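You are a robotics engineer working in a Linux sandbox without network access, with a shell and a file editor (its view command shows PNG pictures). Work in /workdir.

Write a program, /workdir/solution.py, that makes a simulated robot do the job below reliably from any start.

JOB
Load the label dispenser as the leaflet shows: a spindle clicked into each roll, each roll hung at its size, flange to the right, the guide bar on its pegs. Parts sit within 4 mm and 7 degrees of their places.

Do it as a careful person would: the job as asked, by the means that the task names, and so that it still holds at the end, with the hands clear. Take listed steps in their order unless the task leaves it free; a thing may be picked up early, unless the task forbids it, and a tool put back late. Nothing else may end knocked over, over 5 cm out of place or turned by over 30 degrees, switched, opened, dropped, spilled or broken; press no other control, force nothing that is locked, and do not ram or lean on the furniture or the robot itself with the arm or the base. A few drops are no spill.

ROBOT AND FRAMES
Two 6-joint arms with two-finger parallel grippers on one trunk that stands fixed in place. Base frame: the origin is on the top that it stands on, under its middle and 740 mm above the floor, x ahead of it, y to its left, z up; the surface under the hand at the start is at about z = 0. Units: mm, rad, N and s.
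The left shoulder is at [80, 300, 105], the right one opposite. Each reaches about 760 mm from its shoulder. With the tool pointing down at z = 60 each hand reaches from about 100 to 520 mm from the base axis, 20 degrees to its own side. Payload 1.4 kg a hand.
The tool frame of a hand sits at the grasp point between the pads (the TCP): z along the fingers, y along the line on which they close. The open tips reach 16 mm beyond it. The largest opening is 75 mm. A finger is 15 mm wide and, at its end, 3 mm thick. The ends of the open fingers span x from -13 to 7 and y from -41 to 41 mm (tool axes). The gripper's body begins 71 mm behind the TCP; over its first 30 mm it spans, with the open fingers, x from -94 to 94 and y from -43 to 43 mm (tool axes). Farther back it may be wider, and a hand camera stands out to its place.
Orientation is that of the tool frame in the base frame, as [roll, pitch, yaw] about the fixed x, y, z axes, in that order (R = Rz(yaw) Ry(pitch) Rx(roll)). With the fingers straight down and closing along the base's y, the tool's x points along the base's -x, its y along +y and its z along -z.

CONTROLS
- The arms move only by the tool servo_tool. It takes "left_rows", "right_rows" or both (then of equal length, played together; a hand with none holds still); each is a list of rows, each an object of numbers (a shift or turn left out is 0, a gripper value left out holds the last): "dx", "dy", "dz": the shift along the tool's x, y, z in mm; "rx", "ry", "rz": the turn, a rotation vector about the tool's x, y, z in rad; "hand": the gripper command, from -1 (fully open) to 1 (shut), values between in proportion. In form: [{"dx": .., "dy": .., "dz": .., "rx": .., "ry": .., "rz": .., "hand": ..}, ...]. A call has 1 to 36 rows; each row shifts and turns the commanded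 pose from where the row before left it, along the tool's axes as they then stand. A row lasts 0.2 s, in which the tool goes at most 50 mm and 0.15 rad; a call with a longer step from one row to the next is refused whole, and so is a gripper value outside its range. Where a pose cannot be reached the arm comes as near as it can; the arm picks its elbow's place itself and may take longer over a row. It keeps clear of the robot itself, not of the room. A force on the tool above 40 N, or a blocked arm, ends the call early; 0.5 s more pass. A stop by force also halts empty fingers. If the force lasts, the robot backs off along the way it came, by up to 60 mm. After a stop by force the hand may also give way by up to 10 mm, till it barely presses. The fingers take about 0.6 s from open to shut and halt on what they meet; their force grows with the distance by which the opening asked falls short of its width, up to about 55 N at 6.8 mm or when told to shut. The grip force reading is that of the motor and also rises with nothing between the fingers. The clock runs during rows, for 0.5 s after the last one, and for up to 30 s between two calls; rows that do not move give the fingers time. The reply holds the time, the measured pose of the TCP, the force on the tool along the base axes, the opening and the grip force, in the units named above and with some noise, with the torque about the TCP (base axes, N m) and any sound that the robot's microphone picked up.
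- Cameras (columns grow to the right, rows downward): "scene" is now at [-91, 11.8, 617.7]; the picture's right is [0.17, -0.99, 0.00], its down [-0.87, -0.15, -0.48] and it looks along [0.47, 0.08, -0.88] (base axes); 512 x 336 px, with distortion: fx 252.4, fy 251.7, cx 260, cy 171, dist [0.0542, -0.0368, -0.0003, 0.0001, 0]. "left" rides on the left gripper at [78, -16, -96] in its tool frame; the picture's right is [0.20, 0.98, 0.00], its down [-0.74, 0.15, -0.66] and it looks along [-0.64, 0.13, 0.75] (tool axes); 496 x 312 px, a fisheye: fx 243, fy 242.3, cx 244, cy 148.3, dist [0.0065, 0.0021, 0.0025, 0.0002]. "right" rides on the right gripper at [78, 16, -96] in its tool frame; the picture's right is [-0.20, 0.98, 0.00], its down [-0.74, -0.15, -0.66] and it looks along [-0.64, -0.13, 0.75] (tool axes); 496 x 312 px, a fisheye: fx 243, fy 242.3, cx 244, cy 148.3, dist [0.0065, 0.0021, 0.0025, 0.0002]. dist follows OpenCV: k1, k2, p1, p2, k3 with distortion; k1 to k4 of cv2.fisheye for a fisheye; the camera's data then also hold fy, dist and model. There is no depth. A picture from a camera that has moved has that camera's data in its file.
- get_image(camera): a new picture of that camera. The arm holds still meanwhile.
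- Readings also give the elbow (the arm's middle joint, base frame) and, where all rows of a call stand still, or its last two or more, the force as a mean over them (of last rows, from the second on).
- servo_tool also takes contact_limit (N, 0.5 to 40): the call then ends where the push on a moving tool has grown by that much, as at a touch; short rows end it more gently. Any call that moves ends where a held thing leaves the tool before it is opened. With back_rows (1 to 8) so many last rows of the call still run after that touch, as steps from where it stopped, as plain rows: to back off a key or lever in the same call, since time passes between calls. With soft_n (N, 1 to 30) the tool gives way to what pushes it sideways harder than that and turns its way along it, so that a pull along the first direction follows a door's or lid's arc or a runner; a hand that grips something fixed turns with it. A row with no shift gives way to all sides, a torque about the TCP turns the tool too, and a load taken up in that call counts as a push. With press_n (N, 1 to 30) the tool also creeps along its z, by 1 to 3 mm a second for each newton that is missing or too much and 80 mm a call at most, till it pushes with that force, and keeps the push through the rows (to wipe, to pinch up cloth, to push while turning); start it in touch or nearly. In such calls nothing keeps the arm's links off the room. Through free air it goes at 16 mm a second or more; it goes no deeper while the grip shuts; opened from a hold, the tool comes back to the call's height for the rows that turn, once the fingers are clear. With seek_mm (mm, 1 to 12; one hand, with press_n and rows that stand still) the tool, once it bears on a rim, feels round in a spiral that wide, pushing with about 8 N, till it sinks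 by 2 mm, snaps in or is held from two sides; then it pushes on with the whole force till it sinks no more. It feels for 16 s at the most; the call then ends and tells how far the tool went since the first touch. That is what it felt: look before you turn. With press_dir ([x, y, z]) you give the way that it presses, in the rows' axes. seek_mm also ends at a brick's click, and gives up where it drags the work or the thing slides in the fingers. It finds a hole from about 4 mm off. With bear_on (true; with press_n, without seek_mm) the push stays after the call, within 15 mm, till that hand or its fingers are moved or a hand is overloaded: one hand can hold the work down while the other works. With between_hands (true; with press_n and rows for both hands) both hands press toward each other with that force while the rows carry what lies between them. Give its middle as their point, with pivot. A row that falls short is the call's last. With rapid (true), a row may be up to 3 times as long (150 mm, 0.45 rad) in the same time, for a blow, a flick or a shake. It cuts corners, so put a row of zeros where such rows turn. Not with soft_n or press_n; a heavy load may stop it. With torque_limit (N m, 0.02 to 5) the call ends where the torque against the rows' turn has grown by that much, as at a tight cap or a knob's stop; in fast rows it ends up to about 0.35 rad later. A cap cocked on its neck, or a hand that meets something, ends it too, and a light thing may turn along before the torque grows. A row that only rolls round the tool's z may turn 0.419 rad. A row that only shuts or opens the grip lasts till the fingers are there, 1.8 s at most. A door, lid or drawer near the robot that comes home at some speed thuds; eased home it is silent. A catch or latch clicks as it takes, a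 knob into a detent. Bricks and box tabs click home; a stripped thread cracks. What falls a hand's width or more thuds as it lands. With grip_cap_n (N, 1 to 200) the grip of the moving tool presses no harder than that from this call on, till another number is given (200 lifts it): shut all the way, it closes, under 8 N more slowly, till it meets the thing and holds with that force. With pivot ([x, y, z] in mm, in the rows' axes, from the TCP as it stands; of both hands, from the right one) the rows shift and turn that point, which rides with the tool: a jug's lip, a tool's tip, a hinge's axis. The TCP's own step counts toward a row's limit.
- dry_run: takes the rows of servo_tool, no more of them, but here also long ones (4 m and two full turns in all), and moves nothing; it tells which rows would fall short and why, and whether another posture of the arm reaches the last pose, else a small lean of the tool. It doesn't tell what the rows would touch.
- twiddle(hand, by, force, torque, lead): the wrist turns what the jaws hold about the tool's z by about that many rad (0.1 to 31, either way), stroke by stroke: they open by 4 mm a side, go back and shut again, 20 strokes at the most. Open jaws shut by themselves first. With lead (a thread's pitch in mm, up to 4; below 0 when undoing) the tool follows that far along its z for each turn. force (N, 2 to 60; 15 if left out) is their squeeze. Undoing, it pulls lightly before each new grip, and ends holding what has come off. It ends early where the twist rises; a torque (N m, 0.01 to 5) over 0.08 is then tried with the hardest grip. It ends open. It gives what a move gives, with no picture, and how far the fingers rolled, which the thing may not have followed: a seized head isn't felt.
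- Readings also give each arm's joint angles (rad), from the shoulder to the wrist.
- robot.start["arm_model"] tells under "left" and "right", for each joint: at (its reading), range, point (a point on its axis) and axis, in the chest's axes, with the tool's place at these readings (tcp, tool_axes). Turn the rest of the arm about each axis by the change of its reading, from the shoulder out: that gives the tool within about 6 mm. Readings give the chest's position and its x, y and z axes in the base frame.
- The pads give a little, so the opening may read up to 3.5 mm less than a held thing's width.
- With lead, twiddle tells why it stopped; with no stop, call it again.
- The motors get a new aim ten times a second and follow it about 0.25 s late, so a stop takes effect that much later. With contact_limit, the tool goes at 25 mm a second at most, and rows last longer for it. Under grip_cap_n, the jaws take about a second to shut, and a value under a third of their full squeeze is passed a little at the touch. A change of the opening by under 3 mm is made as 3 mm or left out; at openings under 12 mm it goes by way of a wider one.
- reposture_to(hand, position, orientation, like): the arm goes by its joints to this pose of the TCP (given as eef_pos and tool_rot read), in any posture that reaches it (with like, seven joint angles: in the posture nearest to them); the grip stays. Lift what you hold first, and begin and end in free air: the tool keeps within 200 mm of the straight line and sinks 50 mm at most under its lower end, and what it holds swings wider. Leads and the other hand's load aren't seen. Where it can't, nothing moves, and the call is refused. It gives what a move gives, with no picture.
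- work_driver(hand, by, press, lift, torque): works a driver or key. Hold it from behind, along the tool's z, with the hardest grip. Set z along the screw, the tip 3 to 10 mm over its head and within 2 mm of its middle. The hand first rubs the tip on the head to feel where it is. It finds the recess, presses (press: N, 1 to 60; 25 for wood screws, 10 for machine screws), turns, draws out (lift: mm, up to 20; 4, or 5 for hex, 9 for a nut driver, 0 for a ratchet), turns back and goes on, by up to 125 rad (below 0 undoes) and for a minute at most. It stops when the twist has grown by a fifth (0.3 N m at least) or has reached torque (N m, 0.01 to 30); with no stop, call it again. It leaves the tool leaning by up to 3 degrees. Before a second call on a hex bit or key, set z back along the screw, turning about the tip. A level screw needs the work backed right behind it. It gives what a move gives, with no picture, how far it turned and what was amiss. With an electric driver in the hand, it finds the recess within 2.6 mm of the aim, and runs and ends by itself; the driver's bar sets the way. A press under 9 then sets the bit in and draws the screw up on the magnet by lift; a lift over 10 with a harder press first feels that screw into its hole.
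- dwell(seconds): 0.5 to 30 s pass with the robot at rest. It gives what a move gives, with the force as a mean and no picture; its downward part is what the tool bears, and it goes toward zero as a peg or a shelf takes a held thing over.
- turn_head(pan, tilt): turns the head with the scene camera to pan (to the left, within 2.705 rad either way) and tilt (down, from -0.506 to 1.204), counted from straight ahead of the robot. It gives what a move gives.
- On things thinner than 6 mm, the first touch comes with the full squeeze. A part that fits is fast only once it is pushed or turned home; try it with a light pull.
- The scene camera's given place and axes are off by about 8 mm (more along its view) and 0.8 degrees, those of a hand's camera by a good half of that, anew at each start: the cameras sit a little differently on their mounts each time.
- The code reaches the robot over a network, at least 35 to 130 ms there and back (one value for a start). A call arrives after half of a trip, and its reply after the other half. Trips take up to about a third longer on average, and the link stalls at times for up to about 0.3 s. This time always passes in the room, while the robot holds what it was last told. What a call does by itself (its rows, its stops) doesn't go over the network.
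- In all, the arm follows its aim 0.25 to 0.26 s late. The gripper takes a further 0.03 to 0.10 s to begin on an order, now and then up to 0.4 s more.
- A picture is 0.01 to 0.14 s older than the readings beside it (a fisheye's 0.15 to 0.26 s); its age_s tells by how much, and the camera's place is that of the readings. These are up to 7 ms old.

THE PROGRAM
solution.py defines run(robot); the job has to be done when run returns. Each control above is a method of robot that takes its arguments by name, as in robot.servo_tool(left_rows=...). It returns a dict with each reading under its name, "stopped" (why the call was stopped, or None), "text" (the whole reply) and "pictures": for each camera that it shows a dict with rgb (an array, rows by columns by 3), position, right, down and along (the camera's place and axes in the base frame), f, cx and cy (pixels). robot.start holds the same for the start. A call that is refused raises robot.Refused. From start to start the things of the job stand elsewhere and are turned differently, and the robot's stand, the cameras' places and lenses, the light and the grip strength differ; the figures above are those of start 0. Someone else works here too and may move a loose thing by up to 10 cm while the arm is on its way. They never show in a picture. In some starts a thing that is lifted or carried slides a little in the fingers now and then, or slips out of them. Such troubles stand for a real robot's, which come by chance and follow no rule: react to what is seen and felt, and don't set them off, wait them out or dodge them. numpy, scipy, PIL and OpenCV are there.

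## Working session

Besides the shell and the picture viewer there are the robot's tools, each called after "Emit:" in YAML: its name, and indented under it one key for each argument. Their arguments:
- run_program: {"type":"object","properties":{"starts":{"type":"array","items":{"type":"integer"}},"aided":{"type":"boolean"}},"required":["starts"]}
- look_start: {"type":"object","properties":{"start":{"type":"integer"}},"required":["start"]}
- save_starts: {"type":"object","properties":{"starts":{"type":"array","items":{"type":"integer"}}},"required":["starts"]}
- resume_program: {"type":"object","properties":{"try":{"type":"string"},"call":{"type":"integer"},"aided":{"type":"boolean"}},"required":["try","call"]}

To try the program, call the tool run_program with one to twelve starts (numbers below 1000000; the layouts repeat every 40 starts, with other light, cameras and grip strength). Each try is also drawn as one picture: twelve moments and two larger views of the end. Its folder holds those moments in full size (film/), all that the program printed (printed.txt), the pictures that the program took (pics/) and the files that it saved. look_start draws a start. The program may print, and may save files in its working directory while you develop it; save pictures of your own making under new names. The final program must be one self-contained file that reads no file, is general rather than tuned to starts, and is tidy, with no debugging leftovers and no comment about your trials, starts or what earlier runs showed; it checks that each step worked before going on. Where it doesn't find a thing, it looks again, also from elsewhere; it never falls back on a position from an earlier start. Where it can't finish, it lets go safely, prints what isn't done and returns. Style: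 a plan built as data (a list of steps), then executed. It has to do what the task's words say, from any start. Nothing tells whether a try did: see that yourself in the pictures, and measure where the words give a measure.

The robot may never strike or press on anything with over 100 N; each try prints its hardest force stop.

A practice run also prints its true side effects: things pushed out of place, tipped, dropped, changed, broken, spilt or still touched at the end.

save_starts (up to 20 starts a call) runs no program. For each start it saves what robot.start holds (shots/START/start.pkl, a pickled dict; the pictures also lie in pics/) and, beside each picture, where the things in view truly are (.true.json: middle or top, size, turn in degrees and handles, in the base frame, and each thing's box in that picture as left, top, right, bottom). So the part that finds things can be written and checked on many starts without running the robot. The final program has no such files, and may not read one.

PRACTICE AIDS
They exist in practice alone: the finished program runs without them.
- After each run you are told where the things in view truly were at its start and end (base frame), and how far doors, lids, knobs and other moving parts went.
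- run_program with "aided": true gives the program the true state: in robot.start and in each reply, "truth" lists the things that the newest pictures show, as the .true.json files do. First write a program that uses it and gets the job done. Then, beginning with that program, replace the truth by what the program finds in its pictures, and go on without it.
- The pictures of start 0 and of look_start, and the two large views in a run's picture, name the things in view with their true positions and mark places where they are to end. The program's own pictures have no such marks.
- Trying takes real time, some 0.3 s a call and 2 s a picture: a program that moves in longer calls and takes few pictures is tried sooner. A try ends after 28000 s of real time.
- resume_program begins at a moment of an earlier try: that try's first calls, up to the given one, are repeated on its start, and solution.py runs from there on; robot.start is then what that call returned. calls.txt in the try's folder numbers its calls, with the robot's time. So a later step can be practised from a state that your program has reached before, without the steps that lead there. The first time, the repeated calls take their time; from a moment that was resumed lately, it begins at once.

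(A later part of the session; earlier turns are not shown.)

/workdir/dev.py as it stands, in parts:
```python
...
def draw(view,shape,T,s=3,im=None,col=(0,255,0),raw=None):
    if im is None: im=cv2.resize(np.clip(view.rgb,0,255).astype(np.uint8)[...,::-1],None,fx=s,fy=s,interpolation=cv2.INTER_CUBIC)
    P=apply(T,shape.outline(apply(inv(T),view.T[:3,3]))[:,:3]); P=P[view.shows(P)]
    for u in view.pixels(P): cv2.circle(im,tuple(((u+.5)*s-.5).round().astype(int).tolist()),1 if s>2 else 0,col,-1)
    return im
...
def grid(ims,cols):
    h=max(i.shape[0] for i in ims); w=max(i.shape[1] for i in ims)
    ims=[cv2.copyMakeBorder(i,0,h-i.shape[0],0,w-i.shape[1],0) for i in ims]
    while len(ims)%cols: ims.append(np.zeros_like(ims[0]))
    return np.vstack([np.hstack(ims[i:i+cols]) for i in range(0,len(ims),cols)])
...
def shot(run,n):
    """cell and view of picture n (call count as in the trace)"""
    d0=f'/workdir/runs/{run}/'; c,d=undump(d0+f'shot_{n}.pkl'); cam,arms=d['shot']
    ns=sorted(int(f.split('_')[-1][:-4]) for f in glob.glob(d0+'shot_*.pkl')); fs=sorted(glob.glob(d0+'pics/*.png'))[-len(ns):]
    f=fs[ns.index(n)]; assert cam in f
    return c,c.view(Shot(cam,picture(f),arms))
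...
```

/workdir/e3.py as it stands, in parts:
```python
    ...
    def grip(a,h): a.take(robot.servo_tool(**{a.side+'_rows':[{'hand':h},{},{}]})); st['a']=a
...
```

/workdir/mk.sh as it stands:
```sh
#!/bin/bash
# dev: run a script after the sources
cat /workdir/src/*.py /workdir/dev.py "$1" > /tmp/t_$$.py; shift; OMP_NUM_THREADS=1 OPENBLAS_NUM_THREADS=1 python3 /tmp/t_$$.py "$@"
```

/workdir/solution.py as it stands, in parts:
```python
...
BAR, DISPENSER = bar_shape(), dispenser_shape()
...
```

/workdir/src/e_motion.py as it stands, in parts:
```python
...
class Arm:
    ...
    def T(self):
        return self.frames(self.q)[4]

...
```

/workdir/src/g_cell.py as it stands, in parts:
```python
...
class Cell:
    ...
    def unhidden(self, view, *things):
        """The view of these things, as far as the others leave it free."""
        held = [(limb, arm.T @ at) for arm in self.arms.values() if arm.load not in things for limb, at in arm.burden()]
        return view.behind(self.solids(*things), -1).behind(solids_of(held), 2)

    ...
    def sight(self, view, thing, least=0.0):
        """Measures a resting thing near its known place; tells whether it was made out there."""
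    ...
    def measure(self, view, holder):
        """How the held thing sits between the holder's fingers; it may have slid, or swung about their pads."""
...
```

```bash
cd /workdir; cat src/k_steps.py dev.py e.py tr.sh bld.sh rs.sh
```

```text
# ---------------------------------------------------------------- the steps of the job

HOLES = [shift(x, 0, BLOCK_HEIGHT + ROLL_HALF) for x in (0, -HOLE_PITCH, HOLE_PITCH)]
IN_ROLL = shift(0, 0, SEATED)
SLOTS = {colour: shift((k - 1) * SLOT_PITCH - 1.5, 0, SLOT_HEIGHT) @ turn(np.pi / 2 * EY) for k, colour in enumerate(SIZES)}
ON_PEGS = shift(0, PEG[1], PEG[2] + BAR_HALF)


def press_stance(cell, T, *but):
    """How a hand best pushes straight down on the spindle of a roll that lies at T."""
    shape, room = TOPPED["white"], cell.room(*but)
    return best_of(stance(arm, shape, T, grip, grip.opening, room) for arm in cell.arms.values() for grip in grips_of(shape))


def good_holes(cell):
    """The loading block's holes over which a spindle can be pressed home."""
    small = [thing for thing in cell.things if KINDS[thing.shape].allowed is LOOSE]
    return [hole for hole in HOLES if press_stance(cell, cell["loading block"].T @ hole, *small)]


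def is_seated(cell, colour):
    block, roll = cell["loading block"], cell[f"{colour} roll"]
    leeway = 8 if any(arm.load for arm in cell.arms.values()) else 3.5
    return has_spindle(cell, colour) or (block.near and roll.near and any(
        rests_at(cell, roll, block.T @ hole, leeway, 6, 8) for hole in good_holes(cell)))


def seat(cell, colour):
    """Lays the roll over a hole of the loading block, which leaves room for the spindle's stub."""
    block, roll = cell["loading block"], cell[f"{colour} roll"]
    if cell.confirm(block, roll):
        return
    holes = good_holes(cell)
    if not holes:
        raise Trouble("the loading block is out of reach")

    def nearest(hole):
        place = (block.T @ hole)[:2, 3]
        return min(((norm(thing.T[:2, 3] - place), thing) for thing in cell.lying(roll)
                    if KINDS[thing.shape].allowed is LOOSE), key=lambda pair: pair[0], default=(75, None))

    hole = max(holes, key=lambda hole: min(nearest(hole)[0], 75))
    room, neighbour = nearest(hole)
    if room > 60:
        advance(cell, roll, Goal(block, hole, 9))
    else:
        clear_away(cell, neighbour)


def has_spindle(cell, colour):
    return cell[f"{colour} roll"].shape is not ROLLS[colour]


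def insert(cell, colour):
    """Stands a spindle in the roll, flange up."""
    roll = cell[f"{colour} roll"]
    spindles = [thing for thing in cell.things if thing.shape is SPINDLE]
    spindle = min(spindles, key=lambda s: (not cell.holder(s), s.T is None, s.failures, s not in cell.subjects,
                                           0 if s.T is None else apart(s.T, roll.T)))
    advance(cell, spindle, Goal(roll, IN_ROLL, 39, 3))


def is_clicked(cell, colour):
    return cell[f"{colour} roll"].shape is LOADED[colour]


def click(cell, colour):
    """Presses the spindle home; where that cannot be done, takes it out again."""
    block, roll = cell["loading block"], cell[f"{colour} roll"]
    empty_hands(cell)
    cell.subjects = (roll,)
    if cell.confirm(block, roll):
        return
    step = press_stance(cell, roll.T, roll)
    if not step or not any(rests_at(cell, roll, block.T @ hole, 9, 7, 10) for hole in HOLES):
        return take_apart(cell, roll)
    if not take(cell, roll, step):
        return
    arm = step.arm
    for force in (18, 30, 30):
        if roll.shape is TOPPED[colour]:
            arm.press(force)
            roll.shape = LOADED[colour] if any(word in arm.heard for word in ("snap", "click")) else roll.shape
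            trace("  press", force, apply(inv(roll.T), arm.T[:3, 3]), arm.force)
    let_go(arm)
    arm.reset_aim()
    if roll.shape is TOPPED[colour]:
        raise Trouble("the spindle does not click")


def take_apart(cell, roll):
    spindle = Thing("spindle", SPINDLE, roll.T @ IN_ROLL @ shift(0, 0, 1))
    roll.shape, spindle.near = ROLLS[roll.shape.colour], True
    cell.things.append(spindle)
    clear_away(cell, spindle)


def is_hung(cell, colour):
    """This low and this straight between its walls, a roll can only hang with both stubs in their notches."""
    roll = cell[f"{colour} roll"]
    return roll.near and rests_at(cell, roll, cell["dispenser"].T @ SLOTS[colour], 6.5, 6, 14)


def hang(cell, colour):
    advance(cell, cell[f"{colour} roll"], Goal(cell["dispenser"], SLOTS[colour], 42))


def is_barred(cell, _):
    """Level, this low and in line with the pegs, the bar can only lie with them in its holes."""
    bar = cell["guide bar"]
    if not bar.near or cell.holder(bar):
        return False
    ends = apply(inv(cell["dispenser"].T @ ON_PEGS) @ bar.T, [PEG[0] * EX, -PEG[0] * EX])
    return (np.abs(ends) < (PEG[0] + 15, 5, 7)).all()


def fit_bar(cell, _):
    advance(cell, cell["guide bar"], Goal(cell["dispenser"], ON_PEGS, 34))


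def is_ready(cell, _):
    return cell.calibrated


def get_ready(cell, _):
    """Learns the room, and how arms and cameras err."""
    if not cell.fences:
        for arm in cell.arms.values():
            arm.move([HOME])
        cell.robot.turn_head(pan=HEAD[0], tilt=HEAD[1])
        cell.fences = fences(cell.look("scene"))
    calibrate(cell)
    cell.fences = []
    cell.fences, cell.calibrated = fences(cell.look("scene")), True
    cell.survey()


def is_checked(cell, _):
    return cell.checked


def check(cell, _):
    """Sees from close by that all is still in place, and takes the hands clear."""
    cell.survey()
    dispenser, parts = cell["dispenser"], [thing for thing in cell.things if thing.shape in (BAR, *LOADED.values())]
    cell.subjects = (dispenser,)
    cell.inspect(dispenser, parts)
    for part in parts:
        cell.subjects = (part,)
        cell.confirm(part)
    for arm in cell.arms.values():
        cell.park(arm)
    cell.checked = True


Step = namedtuple("Step", "text is_done do colour")
PLAN = [Step("look around", is_ready, get_ready, None),
        *(step for colour, size in SIZES.items() for step in (
            Step(f"lay roll {size} on the loading block", is_seated, seat, colour),
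            Step(f"stand a spindle in roll {size}", has_spindle, insert, colour),
            Step(f"click the spindle into roll {size}", is_clicked, click, colour),
            Step(f"hang roll {size} at its size", is_hung, hang, colour))),
        Step("put the guide bar on its pegs", is_barred, fit_bar, None),
        Step("check the work, with the hands clear", is_checked, check, None)]
MOST_TURNS, MOST_TROUBLES = 150, 14


def recover(cell):
    """After a trouble: notes what the hands still hold, draws them back and looks afresh."""
    cell.rest()
    for thing in cell.subjects:
        thing.failures, thing.near = thing.failures + 1, False
    for arm in cell.arms.values():
        if arm.load and not arm.holds(arm.grip):
            arm.load.T, arm.load.near, arm.load = None, False, None
        with suppress(Trouble, cell.robot.Refused):
            if arm.load and arm.T[2, 3] < 100:
                arm.glide(shift(0, 0, LIFT) @ arm.T)
            elif not arm.load and (arm.T[2, 3] < 100 or apart(arm.T, cell.other(arm).T) < 70):
                back_off(arm)
            arm.reset_aim()
    if cell.calibrated:
        cell.survey()


def execute(cell):
    """Always works on the first step of the plan that is not, or no longer, done; gives the steps left."""
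    troubles = 0
    for _ in range(MOST_TURNS):
        step = next((step for step in PLAN if not step.is_done(cell, step.colour)), None)
        if step is None or troubles > MOST_TROUBLES:
            break
        trace(lambda: mark(cell, step))
        try:
            cell.checked = False
            step.do(cell, step.colour)
        except (Trouble, cell.robot.Refused) as trouble:
            print(f"{step.text}: {trouble}")
            trace("TROUBLE", trouble)
            troubles += 1
            with suppress(Trouble, cell.robot.Refused):
                recover(cell)
    return [step for step in PLAN if not (cell.calibrated and step.is_done(cell, step.colour))]


def run(robot):
    cell = Cell(robot)
    left = execute(cell)
    for finish in (lambda: empty_hands(cell), *(lambda arm=arm: cell.park(arm) for arm in cell.arms.values())):
        with suppress(Trouble, robot.Refused):
            finish()
    print("Not done: " + "; ".join(step.text for step in left) if left else "The dispenser is loaded.")
import pickle,json,os,sys,glob,time
np.set_printoptions(precision=2, suppress=True, linewidth=170)
def start(i): return pickle.load(open(f'/workdir/shots/{i}/start.pkl','rb'))
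def truth(i,cam='scene'): return json.load(open(f'/workdir/shots/{i}/pics/000_{cam}.true.json'))['things']
def picture(f):
    f=f[:-4] if f.endswith('.png') else f
    p=json.load(open(f+'.json')); p['rgb']=cv2.imread(f+'.png')[...,::-1].copy(); return p
def draw(view,shape,T,s=3,im=None,col=(0,255,0),raw=None):
    if im is None: im=cv2.resize(np.clip(view.rgb,0,255).astype(np.uint8)[...,::-1],None,fx=s,fy=s,interpolation=cv2.INTER_CUBIC)
    P=apply(T,shape.outline(apply(inv(T),view.T[:3,3]))[:,:3]); P=P[view.shows(P)]
    for u in view.pixels(P): cv2.circle(im,tuple(((u+.5)*s-.5).round().astype(int).tolist()),1 if s>2 else 0,col,-1)
    return im
def crop(view,shape,T,s=6,w=50,h=42,both=True):
    u=view.pixels(T[:3,3]).round().astype(int); u=np.clip(u,[w,h],view.size-[w,h])
    a=cv2.resize(np.clip(view.rgb,0,255).astype(np.uint8)[...,::-1],None,fx=s,fy=s,interpolation=cv2.INTER_CUBIC); b=draw(view,shape,T,s,a.copy())
    return np.vstack([i[(u[1]-h)*s:(u[1]+h)*s,(u[0]-w)*s:(u[0]+w)*s] for i in ((a,b) if both else (b,))])
def grid(ims,cols):
    h=max(i.shape[0] for i in ims); w=max(i.shape[1] for i in ims)
    ims=[cv2.copyMakeBorder(i,0,h-i.shape[0],0,w-i.shape[1],0) for i in ims]
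    while len(ims)%cols: ims.append(np.zeros_like(ims[0]))
    return np.vstack([np.hstack(ims[i:i+cols]) for i in range(0,len(ims),cols)])
sys.path.insert(0,'/workdir')
CLOCK=dict(t=0,n=0,pic=0); LOG=None
def trace(*a):
    a=[x() if callable(x) else x for x in a]
    if 'cone' in str(a[0]): return
    print(f"[{CLOCK['t']:.0f}s c{CLOCK['n']} p{CLOCK['pic']}]",*[round(x,2) if isinstance(x,float) else x for x in a],file=LOG,flush=True)
def mark(cell,step):
    dump(cell,f"cell_{CLOCK['n']}.pkl"); return '== '+step.text
TRUTH=[]
def true(name,near=None):
    L=[t for t in TRUTH if name in t['name']]
    return min(L,key=lambda t:0 if near is None else norm(np.array(t['centre'])-near)) if L else None
def err(thing,T):
    t=true(thing.name.split()[-1] if 'block' not in thing.name else thing.name,T[:3,3]) if thing.name!='spindle' else true('roll spindle',T[:3,3])
    if thing.name.endswith('roll'): t=true('label roll',T[:3,3])
    if thing.name=='dispenser': t=true('dispenser base'); T=T@shift(0,-12.5,32)
    if 'block' in thing.name: T=T@shift(0,0,9)
    return f"err {(T[:3,3]-t['centre']).round(1)} t{t['tilt']}" if t else ''
class Counted:
    def __init__(s,r): s.r=r; s.start=r.start; s.Refused=r.Refused
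    def __getattr__(s,k):
        def f(**a):
            x=getattr(s.r,k)(**a); CLOCK['n']+=1; CLOCK['t']=x.get('time_s',CLOCK['t'])
            if k=='get_image': CLOCK['pic']=CLOCK['n']
            if 'truth' in x: TRUTH[:]=x['truth'] if isinstance(x['truth'],list) else x['truth']['things']
            if 'heard' in x['text'] or 'sound' in x['text'] or x['stopped']: trace('    TEXT',x['stopped'],[l for l in x['text'].split('\n') if 'sound' in l or 'heard' in l])
            return x
        return f
_snap=Cell.snap
def _snap2(s,camera):
    x=_snap(s,camera)
    if LOG: dump(s,f"shot_{CLOCK['n']}.pkl",shot=(x.camera,x.arms))
    return x
Cell.snap=_snap2
def dump(cell,name,**more):
    d=dict(arms={s:{k:v for k,v in vars(a).items() if k not in('robot','load','grip')}|{'grip':a.grip and (a.grip.T,a.grip.width)}|{'load':cell.things.index(a.load) if a.load else None} for s,a in cell.arms.items()},
      things=[(t.name,shape_name(t.shape),{k:v for k,v in vars(t).items() if k not in('name','shape')}) for t in cell.things],fences=[f.corners for f in cell.fences],
      rest={k:v for k,v in vars(cell).items() if k not in('robot','arms','things','fences','subjects')},**more)
    pickle.dump(d,open(name,'wb'))
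def shapes():
    return dict(SPINDLE=SPINDLE,LB=LOADING_BLOCK,SB=SPINDLE_BLOCK,BAR=BAR,D=DISPENSER,CONE=CONE,DISH=DISH,**ROLLS,**{'L'+k:v for k,v in LOADED.items()},**{'T'+k:v for k,v in TOPPED.items()})
def shape_name(s): return [k for k,v in shapes().items() if v is s][0]
def undump(name,robot=None):
    d=pickle.load(open(name,'rb')); c=Cell.__new__(Cell); c.robot=robot; c.subjects=(); vars(c).update(d['rest']); c.fences=[Solid(f) for f in d['fences']]; c.things=[]; c.arms={}
    for n,s,v in d['things']:
        t=Thing(n,shapes()[s],v['T']); vars(t).update(v); c.things.append(t)
    for s,v in d['arms'].items():
        a=Arm.__new__(Arm); vars(a).update(v); a.robot=robot; a.grip=a.grip and Grip(*a.grip); a.load=None if a.load is None else c.things[a.load]; c.arms[s]=a
    return c,d
def gname(g): return f"w{g.width:.0f}z{apply(inv(g.T),PAD)[2]:.0f}t{np.arctan2(g.T[0,2],-g.T[2,2])/DEG:.0f}"+(f"x{apply(inv(g.T),PAD)[0]:.0f}" if g.width==14 else '')
def say(cell,thing,step):
    if step is None: return 'NOWAY'
    if isinstance(step,Meeting): return f"pass>{cell.other(step.giver).side[0].upper()} {gname(step.taken)} c{step.cost:.1f}"
    return f"{'put' if cell.holder(thing) else 'take'} {step.arm.side[0].upper()} {gname(step.grip)} tilt{angle_between(step.T[:3,2],-EZ)/DEG:.0f} c{step.cost:.1f}"
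def shot(run,n):
    """cell and view of picture n (call count as in the trace)"""
    d0=f'/workdir/runs/{run}/'; c,d=undump(d0+f'shot_{n}.pkl'); cam,arms=d['shot']
    ns=sorted(int(f.split('_')[-1][:-4]) for f in glob.glob(d0+'shot_*.pkl')); fs=sorted(glob.glob(d0+'pics/*.png'))[-len(ns):]
    f=fs[ns.index(n)]; assert cam in f
    return c,c.view(Shot(cam,picture(f),arms))
def plot(ys,lim,w=260,h=170):
    im=np.full((h,w,3),255,np.uint8)
    for g in (-.5,0,.5): y=int(h/2-g*h/2); cv2.line(im,(0,y),(w,y),(200,200,200),1)
    for y,col in zip(ys,((200,0,0),(0,0,0),(0,0,220))):
        P=np.c_[np.linspace(4,w-4,len(y)),h/2-np.clip(np.array(y)/lim,-1,1)*h/2].astype(np.int32); cv2.polylines(im,[P],False,col,1,cv2.LINE_AA)
        if col[0]:
            for p in P: cv2.circle(im,tuple(p.tolist()),2,col,-1)
    cv2.rectangle(im,(0,0),(w-1,h-1),(0,0,0)); return im
def show(run,n,names,s=2,box=None):
    c,v=shot(run,n); im=None
    for name,col in zip(names,((0,255,0),(0,0,255),(255,0,255))):
        t=c[name] if name!='s' else min((t for t in c.things if t.shape is SPINDLE and t.T is not None),key=lambda t:(not c.holder(t),apart(t.T,c['white roll'].T))); a=c.holder(t)
        if a: c.measure(v,a); T=a.T@a.grip.T
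        else: c.sight(v,t); T=t.T
        im=draw(c.unhidden(v,t),t.shape,T,s,im,col)
    u=v.pixels(T[:3,3]).astype(int); u=np.clip(u,(100,80),v.size-(100,80))
    return im[(u[1]-80)*s:(u[1]+80)*s,(u[0]-100)*s:(u[0]+100)*s]
_run=run
def run(robot):
    global LOG,MOST_TROUBLES
    LOG=open('trace.txt','w'); MOST_TROUBLES=5
    _run(Counted(robot))
#!/bin/bash
# dev: condensed trace
grep -v -e "sight" -e "^\[.*\] \(left\|right\|scene\) " -e " glide " /workdir/runs/$1*_start$2/trace.txt | awk '{k=$0; sub(/^\[[^]]*\] /,"",k); if (k!=p || k !~ /^==/) print; if (k ~ /^==/) p=k}' | cut -c1-150
#!/bin/bash
cat /workdir/src/*.py /workdir/dev.py "$@" > /workdir/solution.py; python3 -m py_compile /workdir/solution.py
#!/bin/bash
# dev: build for a resume: rs.sh RUN CALL
echo "RUN,CALL='$1',$2" > /tmp/rc.py; /workdir/bld.sh /tmp/rc.py /workdir/r.py
```

```bash
cd /workdir; ./bld.sh e.py && echo ok; (nohup ./mk.sh dry.py $(seq 0 39) > dry.out 2>&1 &)
```

```text
ok
```

Emit:
run_program:
  starts: [2,5,6,7,8]
  aided: true

```text
start 2: the program ran to its end; ended at 1199 s after 679 calls; force stops 0; side effects: none; picture: runs/024_start2/film.png
truly, at the start (base frame, mm): dispenser base middle [317.0, 125.0, 32.0], turned -88.0 degrees; label roll middle [347.0, 437.0, 10.0], turned 2.0 degrees; label roll middle [373.0, 295.0, 20.0], turned -87.0 degrees; label roll middle [265.0, 435.0, 10.0], turned 81.0 degrees; guide bar middle [139.0, 126.0, 6.0], turned -118.0 degrees; roll spindle middle [133.0, -78.0, 28.0], turned 98.0 degrees; roll spindle middle [212.0, -67.0, 28.0], turned 98.0 degrees; roll spindle middle [392.0, -63.0, 15.0], turned -49.0 degrees; cone dish middle [399.0, -305.0, 6.0], turned -90.0 degrees; cone holder middle [400.0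, -222.0, 21.0], turned -90.0 degrees; cone dish middle [307.0, -305.0, 6.0], turned -90.0 degrees; cone holder middle [315.0, -222.0, 21.0], turned -90.0 degrees; loading block middle [294.0, 346.0, 9.0], turned -89.0 degrees; cone holder middle [230.0, -222.0, 21.0], turned -90.0 degrees; thread stand leaflet middle [584.0, -400.0, 133.0], turned -90.0 degrees; cone dish middle [215.0, -305.0, 6.0], turned -90.0 degrees
truly, at the end (base frame, mm): dispenser base middle [318.0, 125.0, 32.0], turned -88.0 degrees; label roll middle [328.0, 200.0, 52.0], turned 2.0 degrees; label roll middle [330.0, 128.0, 52.0], turned 2.0 degrees; label roll middle [333.0, 56.0, 52.0], turned 2.0 degrees; guide bar middle [226.0, 468.0, 6.0], turned 170.0 degrees; roll spindle middle [333.0, 54.0, 52.0], turned -178.0 degrees; roll spindle middle [330.0, 126.0, 52.0], turned 2.0 degrees; roll spindle middle [328.0, 198.0, 52.0], turned -178.0 degrees
stand a spindle in roll M: the white roll is not where it was
put the guide bar on its pegs: the guide bar stops 14 mm above its place
put the guide bar on its pegs: the guide bar stops 15 mm above its place
put the guide bar on its pegs: the guide bar stops 15 mm above its place
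put the guide bar on its pegs: the guide bar stops 15 mm above its place
put the guide bar on its pegs: the guide bar stops 15 mm above its place
Not done: put the guide bar on its pegs; check the work, with the hands clear

start 5: the program ran to its end; ended at 898 s after 514 calls; force stops 0; side effects: none; picture: runs/024_start5/film.png
truly, at the start (base frame, mm): dispenser base middle [245.0, -35.0, 32.0], turned -90.0 degrees; label roll middle [273.0, 243.0, 28.0], turned -88.0 degrees; label roll middle [374.0, 67.0, 10.0], turned -151.0 degrees; label roll middle [157.0, 269.0, 24.0], turned 100.0 degrees; guide bar middle [94.0, 59.0, 6.0], turned 99.0 degrees; roll spindle middle [316.0, -269.0, 15.0], turned 21.0 degrees; roll spindle middle [260.0, -200.0, 28.0], turned 90.0 degrees; roll spindle middle [340.0, -200.0, 28.0], turned 90.0 degrees; cone holder middle [350.0, -372.0, 21.0], turned -90.0 degrees; loading block middle [273.0, 243.0, 9.0], turned -88.0 degrees; cone holder middle [265.0, -372.0, 21.0], turned -90.0 degrees; spindle block middle [260.0, -200.0, 9.0], turned -90.0 degrees; cone dish middle [349.0, -455.0, 6.0], turned -90.0 degrees; cone dish middle [257.0, -455.0, 6.0], turned -90.0 degrees; cone holder middle [180.0, -372.0, 21.0], turned -90.0 degrees; label dispenser leaflet middle [529.0, 59.0, 133.0], turned -90.0 degrees
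truly, at the end (base frame, mm): dispenser base middle [245.0, -35.0, 32.0], turned -90.0 degrees; label roll middle [258.0, 40.0, 52.0], turned 0.0 degrees; label roll middle [258.0, -33.0, 52.0], turned -180.0 degrees; label roll middle [156.0, 270.0, 24.0], turned 100.0 degrees; guide bar middle [94.0, 59.0, 6.0], turned 99.0 degrees; roll spindle middle [316.0, -269.0, 15.0], turned 21.0 degrees; roll spindle middle [258.0, 38.0, 52.0], turned 0.0 degrees; roll spindle middle [258.0, -35.0, 52.0], turned 0.0 degrees
lay roll XL on the loading block: the right hand is held back
lay roll XL on the loading block: the right hand is held back
lay roll XL on the loading block: the right hand is held back
lay roll XL on the loading block: the right hand is held back
lay roll XL on the loading block: the right hand is held back
lay roll XL on the loading block: the right hand is held back
Not done: lay roll XL on the loading block; stand a spindle in roll XL; click the spindle into roll XL; hang roll XL at its size; put the guide bar on its pegs; check the work, with the hands clear

start 6: the program ran to its end; ended at 1097 s after 627 calls; force stops 0; side effects: none; picture: runs/024_start6/film.png
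truly, at the start (base frame, mm): dispenser base middle [273.0, 57.0, 32.0], turned -88.0 degrees; label roll middle [337.0, 319.0, 28.0], turned 63.0 degrees; label roll middle [416.0, 167.0, 10.0], turned 37.0 degrees; label roll middle [244.0, 313.0, 28.0], turned 86.0 degrees; guide bar middle [153.0, 52.0, 6.0], turned -76.0 degrees; roll spindle middle [201.0, -235.0, 15.0], turned -80.0 degrees; roll spindle middle [368.0, -226.0, 15.0], turned 4.0 degrees; roll spindle middle [398.0, 41.0, 15.0], turned 147.0 degrees; cone holder middle [400.0, -322.0, 21.0], turned -90.0 degrees; cone holder middle [315.0, -322.0, 21.0], turned -90.0 degrees; cone dish middle [399.0, -405.0, 6.0], turned -90.0 degrees; loading block middle [267.0, 301.0, 9.0], turned -94.0 degrees; cone dish middle [307.0, -405.0, 6.0], turned -90.0 degrees; cone holder middle [230.0, -322.0, 21.0], turned -90.0 degrees; spindle block middle [310.0, -150.0, 9.0], turned -90.0 degrees; cone dish middle [215.0, -405.0, 6.0], turned -90.0 degrees
truly, at the end (base frame, mm): dispenser base middle [273.0, 57.0, 32.0], turned -88.0 degrees; label roll middle [283.0, 132.0, 52.0], turned -178.0 degrees; label roll middle [285.0, 57.0, 52.0], turned -178.0 degrees; label roll middle [288.0, -12.0, 52.0], turned 2.0 degrees; guide bar middle [246.0, 55.0, 21.0], turned 92.0 degrees; roll spindle middle [288.0, -14.0, 52.0], turned 2.0 degrees; roll spindle middle [286.0, 55.0, 52.0], turned 2.0 degrees; roll spindle middle [283.0, 131.0, 52.0], turned -178.0 degrees
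lay roll L on the loading block: the black roll is not where it was
put the guide bar on its pegs: the guide bar stops 18 mm above its place
The dispenser is loaded.

start 7: the program ran to its end; ended at 780 s after 469 calls; force stops 1, the hardest at 40 N; side effects: none; picture: runs/024_start7/film.png
truly, at the start (base frame, mm): dispenser base middle [319.0, 30.0, 32.0], turned -80.0 degrees; label roll middle [251.0, 353.0, 10.0], turned 9.0 degrees; label roll middle [280.0, 244.0, 28.0], turned -40.0 degrees; label roll middle [178.0, 252.0, 28.0], turned 14.0 degrees; guide bar middle [169.0, 33.0, 6.0], turned -105.0 degrees; roll spindle middle [151.0, -183.0, 28.0], turned 101.0 degrees; roll spindle middle [229.0, -168.0, 28.0], turned 101.0 degrees; roll spindle middle [308.0, -153.0, 28.0], turned 101.0 degrees; cone holder middle [400.0, -322.0, 21.0], turned -90.0 degrees; cone holder middle [315.0, -322.0, 21.0], turned -90.0 degrees; cone dish middle [399.0, -405.0, 6.0], turned -90.0 degrees; loading block middle [258.0, 258.0, 9.0], turned -86.0 degrees; cone dish middle [307.0, -405.0, 6.0], turned -90.0 degrees; cone holder middle [230.0, -322.0, 21.0], turned -90.0 degrees; spindle block middle [229.0, -168.0, 9.0], turned -79.0 degrees; cone dish middle [215.0, -405.0, 6.0], turned -90.0 degrees
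truly, at the end (base frame, mm): dispenser base middle [319.0, 30.0, 32.0], turned -80.0 degrees; label roll middle [319.0, 104.0, 52.0], turned -170.0 degrees; label roll middle [331.0, 35.0, 52.0], turned -170.0 degrees; label roll middle [343.0, -38.0, 52.0], turned -170.0 degrees; guide bar middle [71.0, 40.0, 6.0], turned -101.0 degrees; roll spindle middle [344.0, -39.0, 52.0], turned 10.0 degrees; roll spindle middle [331.0, 33.0, 52.0], turned 10.0 degrees; roll spindle middle [319.0, 102.0, 52.0], turned 10.0 degrees; loading block middle [258.0, 258.0, 9.0], turned -86.0 degrees; spindle block middle [229.0, -167.0, 9.0], turned -78.0 degrees
put the guide bar on its pegs: the guide bar is not between the fingers
put the guide bar on its pegs: no grip serves to move the guide bar
put the guide bar on its pegs: the left arm has no free way
put the guide bar on its pegs: the left arm has no free way
put the guide bar on its pegs: the left arm has no free way
put the guide bar on its pegs: the left arm has no free way
Not done: put the guide bar on its pegs; check the work, with the hands clear

start 8: the program ran to its end; ended at 436 s after 197 calls; force stops 0; side effects: none; picture: runs/024_start8/film.png
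truly, at the start (base frame, mm): dispenser base middle [299.0, 48.0, 32.0], turned -89.0 degrees; label roll middle [353.0, 331.0, 10.0], turned -60.0 degrees; label roll middle [426.0, 222.0, 28.0], turned 59.0 degrees; label roll middle [246.0, 274.0, 28.0], turned -16.0 degrees; guide bar middle [137.0, 51.0, 6.0], turned -54.0 degrees; roll spindle middle [197.0, -153.0, 28.0], turned 81.0 degrees; roll spindle middle [276.0, -166.0, 28.0], turned 81.0 degrees; roll spindle middle [430.0, -28.0, 15.0], turned -36.0 degrees; cone holder middle [400.0, -322.0, 21.0], turned -90.0 degrees; cone holder middle [315.0, -322.0, 21.0], turned -90.0 degrees; loading block middle [341.0, 247.0, 9.0], turned -92.0 degrees; cone dish middle [399.0, -405.0, 6.0], turned -90.0 degrees; cone dish middle [307.0, -405.0, 6.0], turned -90.0 degrees; cone holder middle [230.0, -322.0, 21.0], turned -90.0 degrees; spindle block middle [276.0, -166.0, 9.0], turned -99.0 degrees; cone dish middle [215.0, -405.0, 6.0], turned -90.0 degrees
truly, at the end (base frame, mm): dispenser base middle [299.0, 48.0, 32.0], turned -89.0 degrees; label roll middle [340.0, 247.0, 28.0], turned 89.0 degrees; label roll middle [426.0, 222.0, 28.0], turned 59.0 degrees; label roll middle [246.0, 274.0, 28.0], turned -16.0 degrees; guide bar middle [137.0, 51.0, 6.0], turned -54.0 degrees; roll spindle middle [197.0, -153.0, 28.0], turned 81.0 degrees; roll spindle middle [276.0, -166.0, 28.0], turned 81.0 degrees; roll spindle middle [281.0, 434.0, 15.0], turned 160.0 degrees
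stand a spindle in roll M: the white roll is not where it was
stand a spindle in roll M: the white roll is not where it was
stand a spindle in roll M: the white roll is not where it was
stand a spindle in roll M: the white roll is not where it was
stand a spindle in roll M: the white roll is not where it was
stand a spindle in roll M: the white roll is not where it was
Not done: lay roll M on the loading block; stand a spindle in roll M; click the spindle into roll M; hang roll M at its size; lay roll L on the loading block; stand a spindle in roll L; click the spindle into roll L; hang roll L at its size; lay roll XL on the loading block; stand a spindle in roll XL; click the spindle into roll XL; hang roll XL at its size; put the guide bar on its pegs; check the work, with the hands clear
```

```bash
cd /workdir; cat dry.out | grep -c FAIL; ./tr.sh 024 2 | awk '/guide bar on its/{f=1} f' | head -120
```

```text
0
[792s c461 p461] == put the guide bar on its pegs
[803s c465 p465] guide bar take L w14z3t0x108 tilt0 c2.3
[813s c473 p469]   shut left 13.3
[818s c477 p477]   in hand 0.87 [-1.79  1.58  3.11 -1.75 -0.83 -0.01] err [-0.5  4.4 -3. ] t0
[818s c477 p477] guide bar put L w14z4t1x107 tilt2 c1.7
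[821s c480 p480]   in hand 0.92 [-1.39  0.63  3.   -1.41 -0.78  0.17] err [-0.8  3.7 -6. ] t2
[824s c483 p483]   in hand 0.92 [ 0.01 -0.   -0.25 -0.72  0.12 -0.04] err [-2.1  3.7 -5.8] t3
[831s c489 p483]    lower [-0.97 -0.11  6.02] [-0.5 -1.4  3.3]
[833s c490 p483]    lower [-1.08 -1.01  5.41] [0.2 1.1 8.5]
[834s c491 p483]    lower [-0.88  0.18  4.98] [-2.8  1.2 12.5]
[838s c492 p483]    circle 1.5 [-0.26 -1.06  5.31] [-5.8  1.1  6.7]
[839s c493 p483]    lower [ 0.12 -0.07  5.06] [-4.3  0.6 10.3]
[840s c494 p483]    lower [-0.18 -1.27  4.84] [-3.5  1.9 13.5]
[844s c495 p483]    circle 2.5 [ 0.34 -1.51  5.3 ] [-4.7  0.5  7.3]
[845s c496 p483]    lower [ 0.23 -0.76  5.12] [-4.3  0.2 10.7]
[846s c497 p483]    lower [ 0.13 -0.76  5.01] [-1.4  0.2 14.9]
[851s c498 p483]    circle 3.5 [ 0.33 -1.29  5.33] [-6.3  0.8  7.3]
[852s c499 p483]    lower [ 0.32 -0.65  5.37] [-2.4 -0.8 10.2]
[853s c500 p483]    lower [ 0.32 -0.55  5.14] [-1.6 -0.5 14.8]
[858s c501 p483]    circle 4.5 [ 1.42 -2.79  5.56] [-4.5  0.4  7.6]
[859s c502 p483]    lower [ 1.32 -2.64  5.42] [-1.7  1.1 12.5]
[860s c503 p483]    lower [ 1.22 -1.77  5.4 ] [-1.1  0.7 12. ]
[863s c504 p483] TROUBLE the guide bar stops 14 mm above its place
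[883s c514 p514] guide bar put L w14z6t1x106 tilt4 c1.9
[895s c518 p518]   in hand 0.92 [-0.11  0.3  -0.26 -0.53  0.2   0.14] err [-1.9  2.7 -5.1] t4
[898s c521 p521]   in hand 0.92 [ 0.28  0.03 -0.24 -0.25  0.    0.02] err [-3.3  2.9 -4.7] t4
[906s c527 p521]    lower [0.65 0.42 6.26] [-1.5  1.2  3.3]
[907s c528 p521]    lower [0.64 0.64 5.94] [-0.3  1.1 10.2]
[908s c529 p521]    lower [ 0.92 -0.    5.34] [-4.1  2.3 13.2]
[912s c530 p521]    circle 1.5 [ 1.34 -0.11  5.9 ] [-4.9  0.7  7. ]
[913s c531 p521]    lower [ 1.24 -0.1   5.82] [-2.8  2.1 11.8]
[914s c532 p521]    lower [ 1.23 -0.22  5.51] [-3.4  3.4 14.2]
[918s c533 p521]    circle 2.5 [ 2.04 -0.77  5.91] [-4.4  1.8  7.3]
[919s c534 p521]    lower [2.13 0.16 5.93] [-3.8  0.6 10.6]
[920s c535 p521]    lower [ 1.84 -0.68  5.8 ] [-1.1  1.7 14.8]
[924s c536 p521]    circle 3.5 [ 2.55 -1.77  6.27] [-5.   1.4  7. ]
[926s c537 p521]    lower [ 2.34 -1.52  6.28] [-0.6  1.1 10.4]
[927s c538 p521]    lower [ 2.24 -0.91  5.96] [-1.5  1.3 14.7]
[931s c539 p521]    circle 4.5 [ 3.15 -1.88  6.18] [-5.6  0.1  7.5]
[933s c540 p521]    lower [ 3.03 -1.66  6.29] [ 0.1  1.2 11. ]
[934s c541 p521]    lower [ 2.64 -2.42  5.92] [-0.6  1.1 13.9]
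[936s c542 p521] TROUBLE the guide bar stops 15 mm above its place
[957s c552 p552] guide bar put L w14z6t1x106 tilt5 c1.9
[969s c556 p556]   in hand 0.92 [-0.06  0.09  0.35 -0.22 -0.18 -0.  ] err [-2.3  2.2 -4.7] t5
[972s c559 p559]   in hand 0.92 [ 0.41  0.03 -0.07 -0.1  -0.15  0.07] err [-2.9  2.9 -4.7] t5
[978s c564 p559]    lower [0.31 0.02 6.82] [-0.9 -0.3  3.5]
[979s c565 p559]    lower [ 0.1  -0.49  6.48] [ 1.9  1.4 11.4]
[980s c566 p559]    lower [-0.48 -0.61  6.01] [-3.2  2.4 11.7]
[984s c567 p559]    circle 1.5 [ 0.31 -0.96  6.35] [-4.7  1.7  6.8]
[985s c568 p559]    lower [ 0.2  -0.68  5.95] [-1.8  1.1 10.8]
[986s c569 p559]    lower [-0.1  -0.84  5.78] [-2.   1.9 13. ]
[990s c570 p559]    circle 2.5 [ 0.7  -0.96  6.21] [-6.4  0.3  6.3]
[992s c571 p559]    lower [ 0.49 -1.46  6.21] [-1.8  1.7 12.2]
[993s c572 p559]    lower [ 0.39 -1.51  6.08] [-2.4  2.1 14.9]
[997s c573 p559]    circle 3.5 [ 1.31 -2.71  6.34] [-5.6  1.   6.1]
[998s c574 p559]    lower [ 1.6  -1.41  6.36] [-1.3  1.4 11.8]
[999s c575 p559]    lower [ 1.21 -2.6   6.11] [ 0.   2.4 14.4]
[1004s c576 p559]    circle 4.5 [ 2.5  -3.19  6.66] [-6.   0.3  5.6]
[1005s c577 p559]    lower [ 2.29 -3.05  6.55] [-0.7  0.9 11.6]
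[1006s c578 p559]    lower [ 2.4  -2.54  6.31] [-1.7  0.7 13.1]
[1009s c579 p559] TROUBLE the guide bar stops 15 mm above its place
[1030s c589 p589] guide bar put L w14z6t2x106 tilt5 c1.8
[1042s c593 p593]   in hand 0.92 [ 0.15  0.09  0.56 -0.1  -0.41  0.06] err [-1.5  2.4 -4.9] t5
[1045s c596 p596]   in hand 0.92 [-0.05  0.03  0.09 -0.03 -0.04  0.01] err [-1.4  3.1 -5.4] t5
[1056s c605 p596]    lower [0.86 0.14 6.94] [0.1 1.1 1.6]
[1057s c606 p596]    lower [ 0.58 -0.07  6.42] [-1.8 -0.2  8.4]
[1058s c607 p596]    lower [ 0.46 -0.44  5.74] [-3.8  2.7 12.6]
[1062s c608 p596]    circle 1.5 [ 1.36 -0.88  6.46] [-4.7  1.6  6.1]
[1063s c609 p596]    lower [ 1.36 -0.87  6.15] [-2.7  2.8 10.9]
[1064s c610 p596]    lower [ 1.35 -0.78  5.86] [-3.2  2.3 13.8]
[1068s c611 p596]    circle 2.5 [ 2.17 -0.43  6.42] [-5.3  1.3  6.5]
[1069s c612 p596]    lower [ 2.16 -0.29  6.66] [-2.6  2.  10.9]
[1070s c613 p596]    lower [ 1.85 -1.02  6.35] [-2.4  2.8 14.4]
[1075s c614 p596]    circle 3.5 [ 2.76 -1.09  6.65] [-4.7  1.   5.9]
[1076s c615 p596]    lower [ 2.55 -0.99  6.57] [-1.8  0.9 11.9]
[1077s c616 p596]    lower [ 2.26 -1.47  6.33] [-2.9  2.2 13.3]
[1082s c617 p596]    circle 4.5 [ 3.36 -1.65  6.54] [-5.5  0.3  6.7]
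[1083s c618 p596]    lower [ 2.94 -1.2   6.67] [-1.9 -0.2 10.5]
[1084s c619 p596]    lower [ 2.64 -1.55  6.35] [ 0.   1.5 14.1]
[1087s c620 p596] TROUBLE the guide bar stops 15 mm above its place
[1107s c630 p630] guide bar put L w14z5t2x106 tilt6 c1.8
[1120s c634 p634]   in hand 0.92 [ 0.1  -0.06  0.34 -0.   -0.23 -0.05] err [-1.6  1.4 -5.4] t5
[1122s c637 p637]   in hand 0.92 [-0.15  0.01 -0.27  0.    0.19  0.01] err [-1.8  3.5 -4.5] t5
[1135s c649 p637]    lower [ 1.34 -0.4   7.12] [1.  0.6 3.2]
[1137s c650 p637]    lower [ 1.32 -0.17  6.63] [ 0.1  1.1 11.3]
[1138s c651 p637]    lower [ 1.01 -0.91  6.02] [-2.7  2.4 15.3]
[1142s c652 p637]    circle 1.5 [ 1.63 -0.8   6.41] [-4.1  1.9  5.8]
[1143s c653 p637]    lower [ 1.52 -0.7   6.12] [-3.6  3.2 10.5]
[1144s c654 p637]    lower [ 1.71 -0.05  5.84] [-3.9  1.7 13.9]
[1148s c655 p637]    circle 2.5 [ 2.54 -0.25  6.59] [-6.   0.7  7.4]
[1149s c656 p637]    lower [ 2.41 -0.59  6.43] [-4.   1.5 11.6]
[1150s c657 p637]    lower [ 2.22 -0.87  6.19] [-3.3  3.5 14.3]
[1154s c658 p637]    circle 3.5 [ 2.85 -1.02  6.52] [-6.3  0.9  7.7]
[1156s c659 p637]    lower [ 2.74 -0.68  6.55] [-2.1  0.6 11.6]
[1157s c660 p637]    lower [ 2.34 -1.23  6.32] [-1.2  2.7 14.3]
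[1161s c661 p637]    circle 4.5 [ 3.24 -1.62  6.65] [-4.9  0.4  7.7]
[1162s c662 p637]    lower [ 3.12 -1.35  6.7 ] [-1.1  0.1 10. ]
[1164s c663 p637]    lower [ 2.75 -1.76  6.49] [-0.6  0.6 14.6]
[1166s c664 p637] TROUBLE the guide bar stops 15 mm above its place
[1189s c674 p671]    lower [ 2.93  0.41 14.2 ] [0.3 1.  0.6]
[1190s c675 p671]    lower [1.22 0.91 5.3 ] [-0.4  0.   2. ]
[1192s c676 p671]    lower [ 2.3   0.06 -0.83] [0.9 1.  1.7]
```

```bash
cd /workdir; ls runs/024_start2/film | head -20; cat > t.py <<'E'
ims=[]
for n in (480,483,521,637):
    c,v=shot('024_start2',n); a=c.arms['left']; t=c['guide bar']
    c.measure(v,a); im=draw(v,BAR,a.T@a.grip.T,2); c.sight(v,c['dispenser']); im=draw(c.unhidden(v,c['dispenser']),DISPENSER,c['dispenser'].T,2,im,(0,255,255))
    ims.append(im)
cv2.imwrite('v/a.png',grid(ims,2))
E
./mk.sh t.py
```

```text
00_0s.png
01_53s.png
02_96s.png
03_154s.png
04_222s.png
05_339s.png
06_468s.png
07_678s.png
08_797s.png
09_948s.png
10_1075s.png
11_1199s.png
[0s c0 p0]   in hand 0.92 [-1.39  0.63  3.   -1.41 -0.78  0.17] 
[0s c0 p0]   sight dispenser 0.66 [329.84 127.88   0.38] 0 
[0s c0 p0]   in hand 0.92 [ 0.01 -0.   -0.25 -0.72  0.12 -0.04] 
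[0s c0 p0]   sight dispenser 0.77 [328.78 128.01   0.42] 0 
[0s c0 p0]   in hand 0.92 [ 0.28  0.03 -0.24 -0.25  0.    0.02] 
[0s c0 p0]   sight dispenser 0.77 [327.77 126.82   0.02] 0 
[0s c0 p0]   in hand 0.92 [-0.15  0.01 -0.27  0.    0.19  0.01] 
[0s c0 p0]   sight dispenser 0.73 [328.72 127.46   0.13] 0 
```

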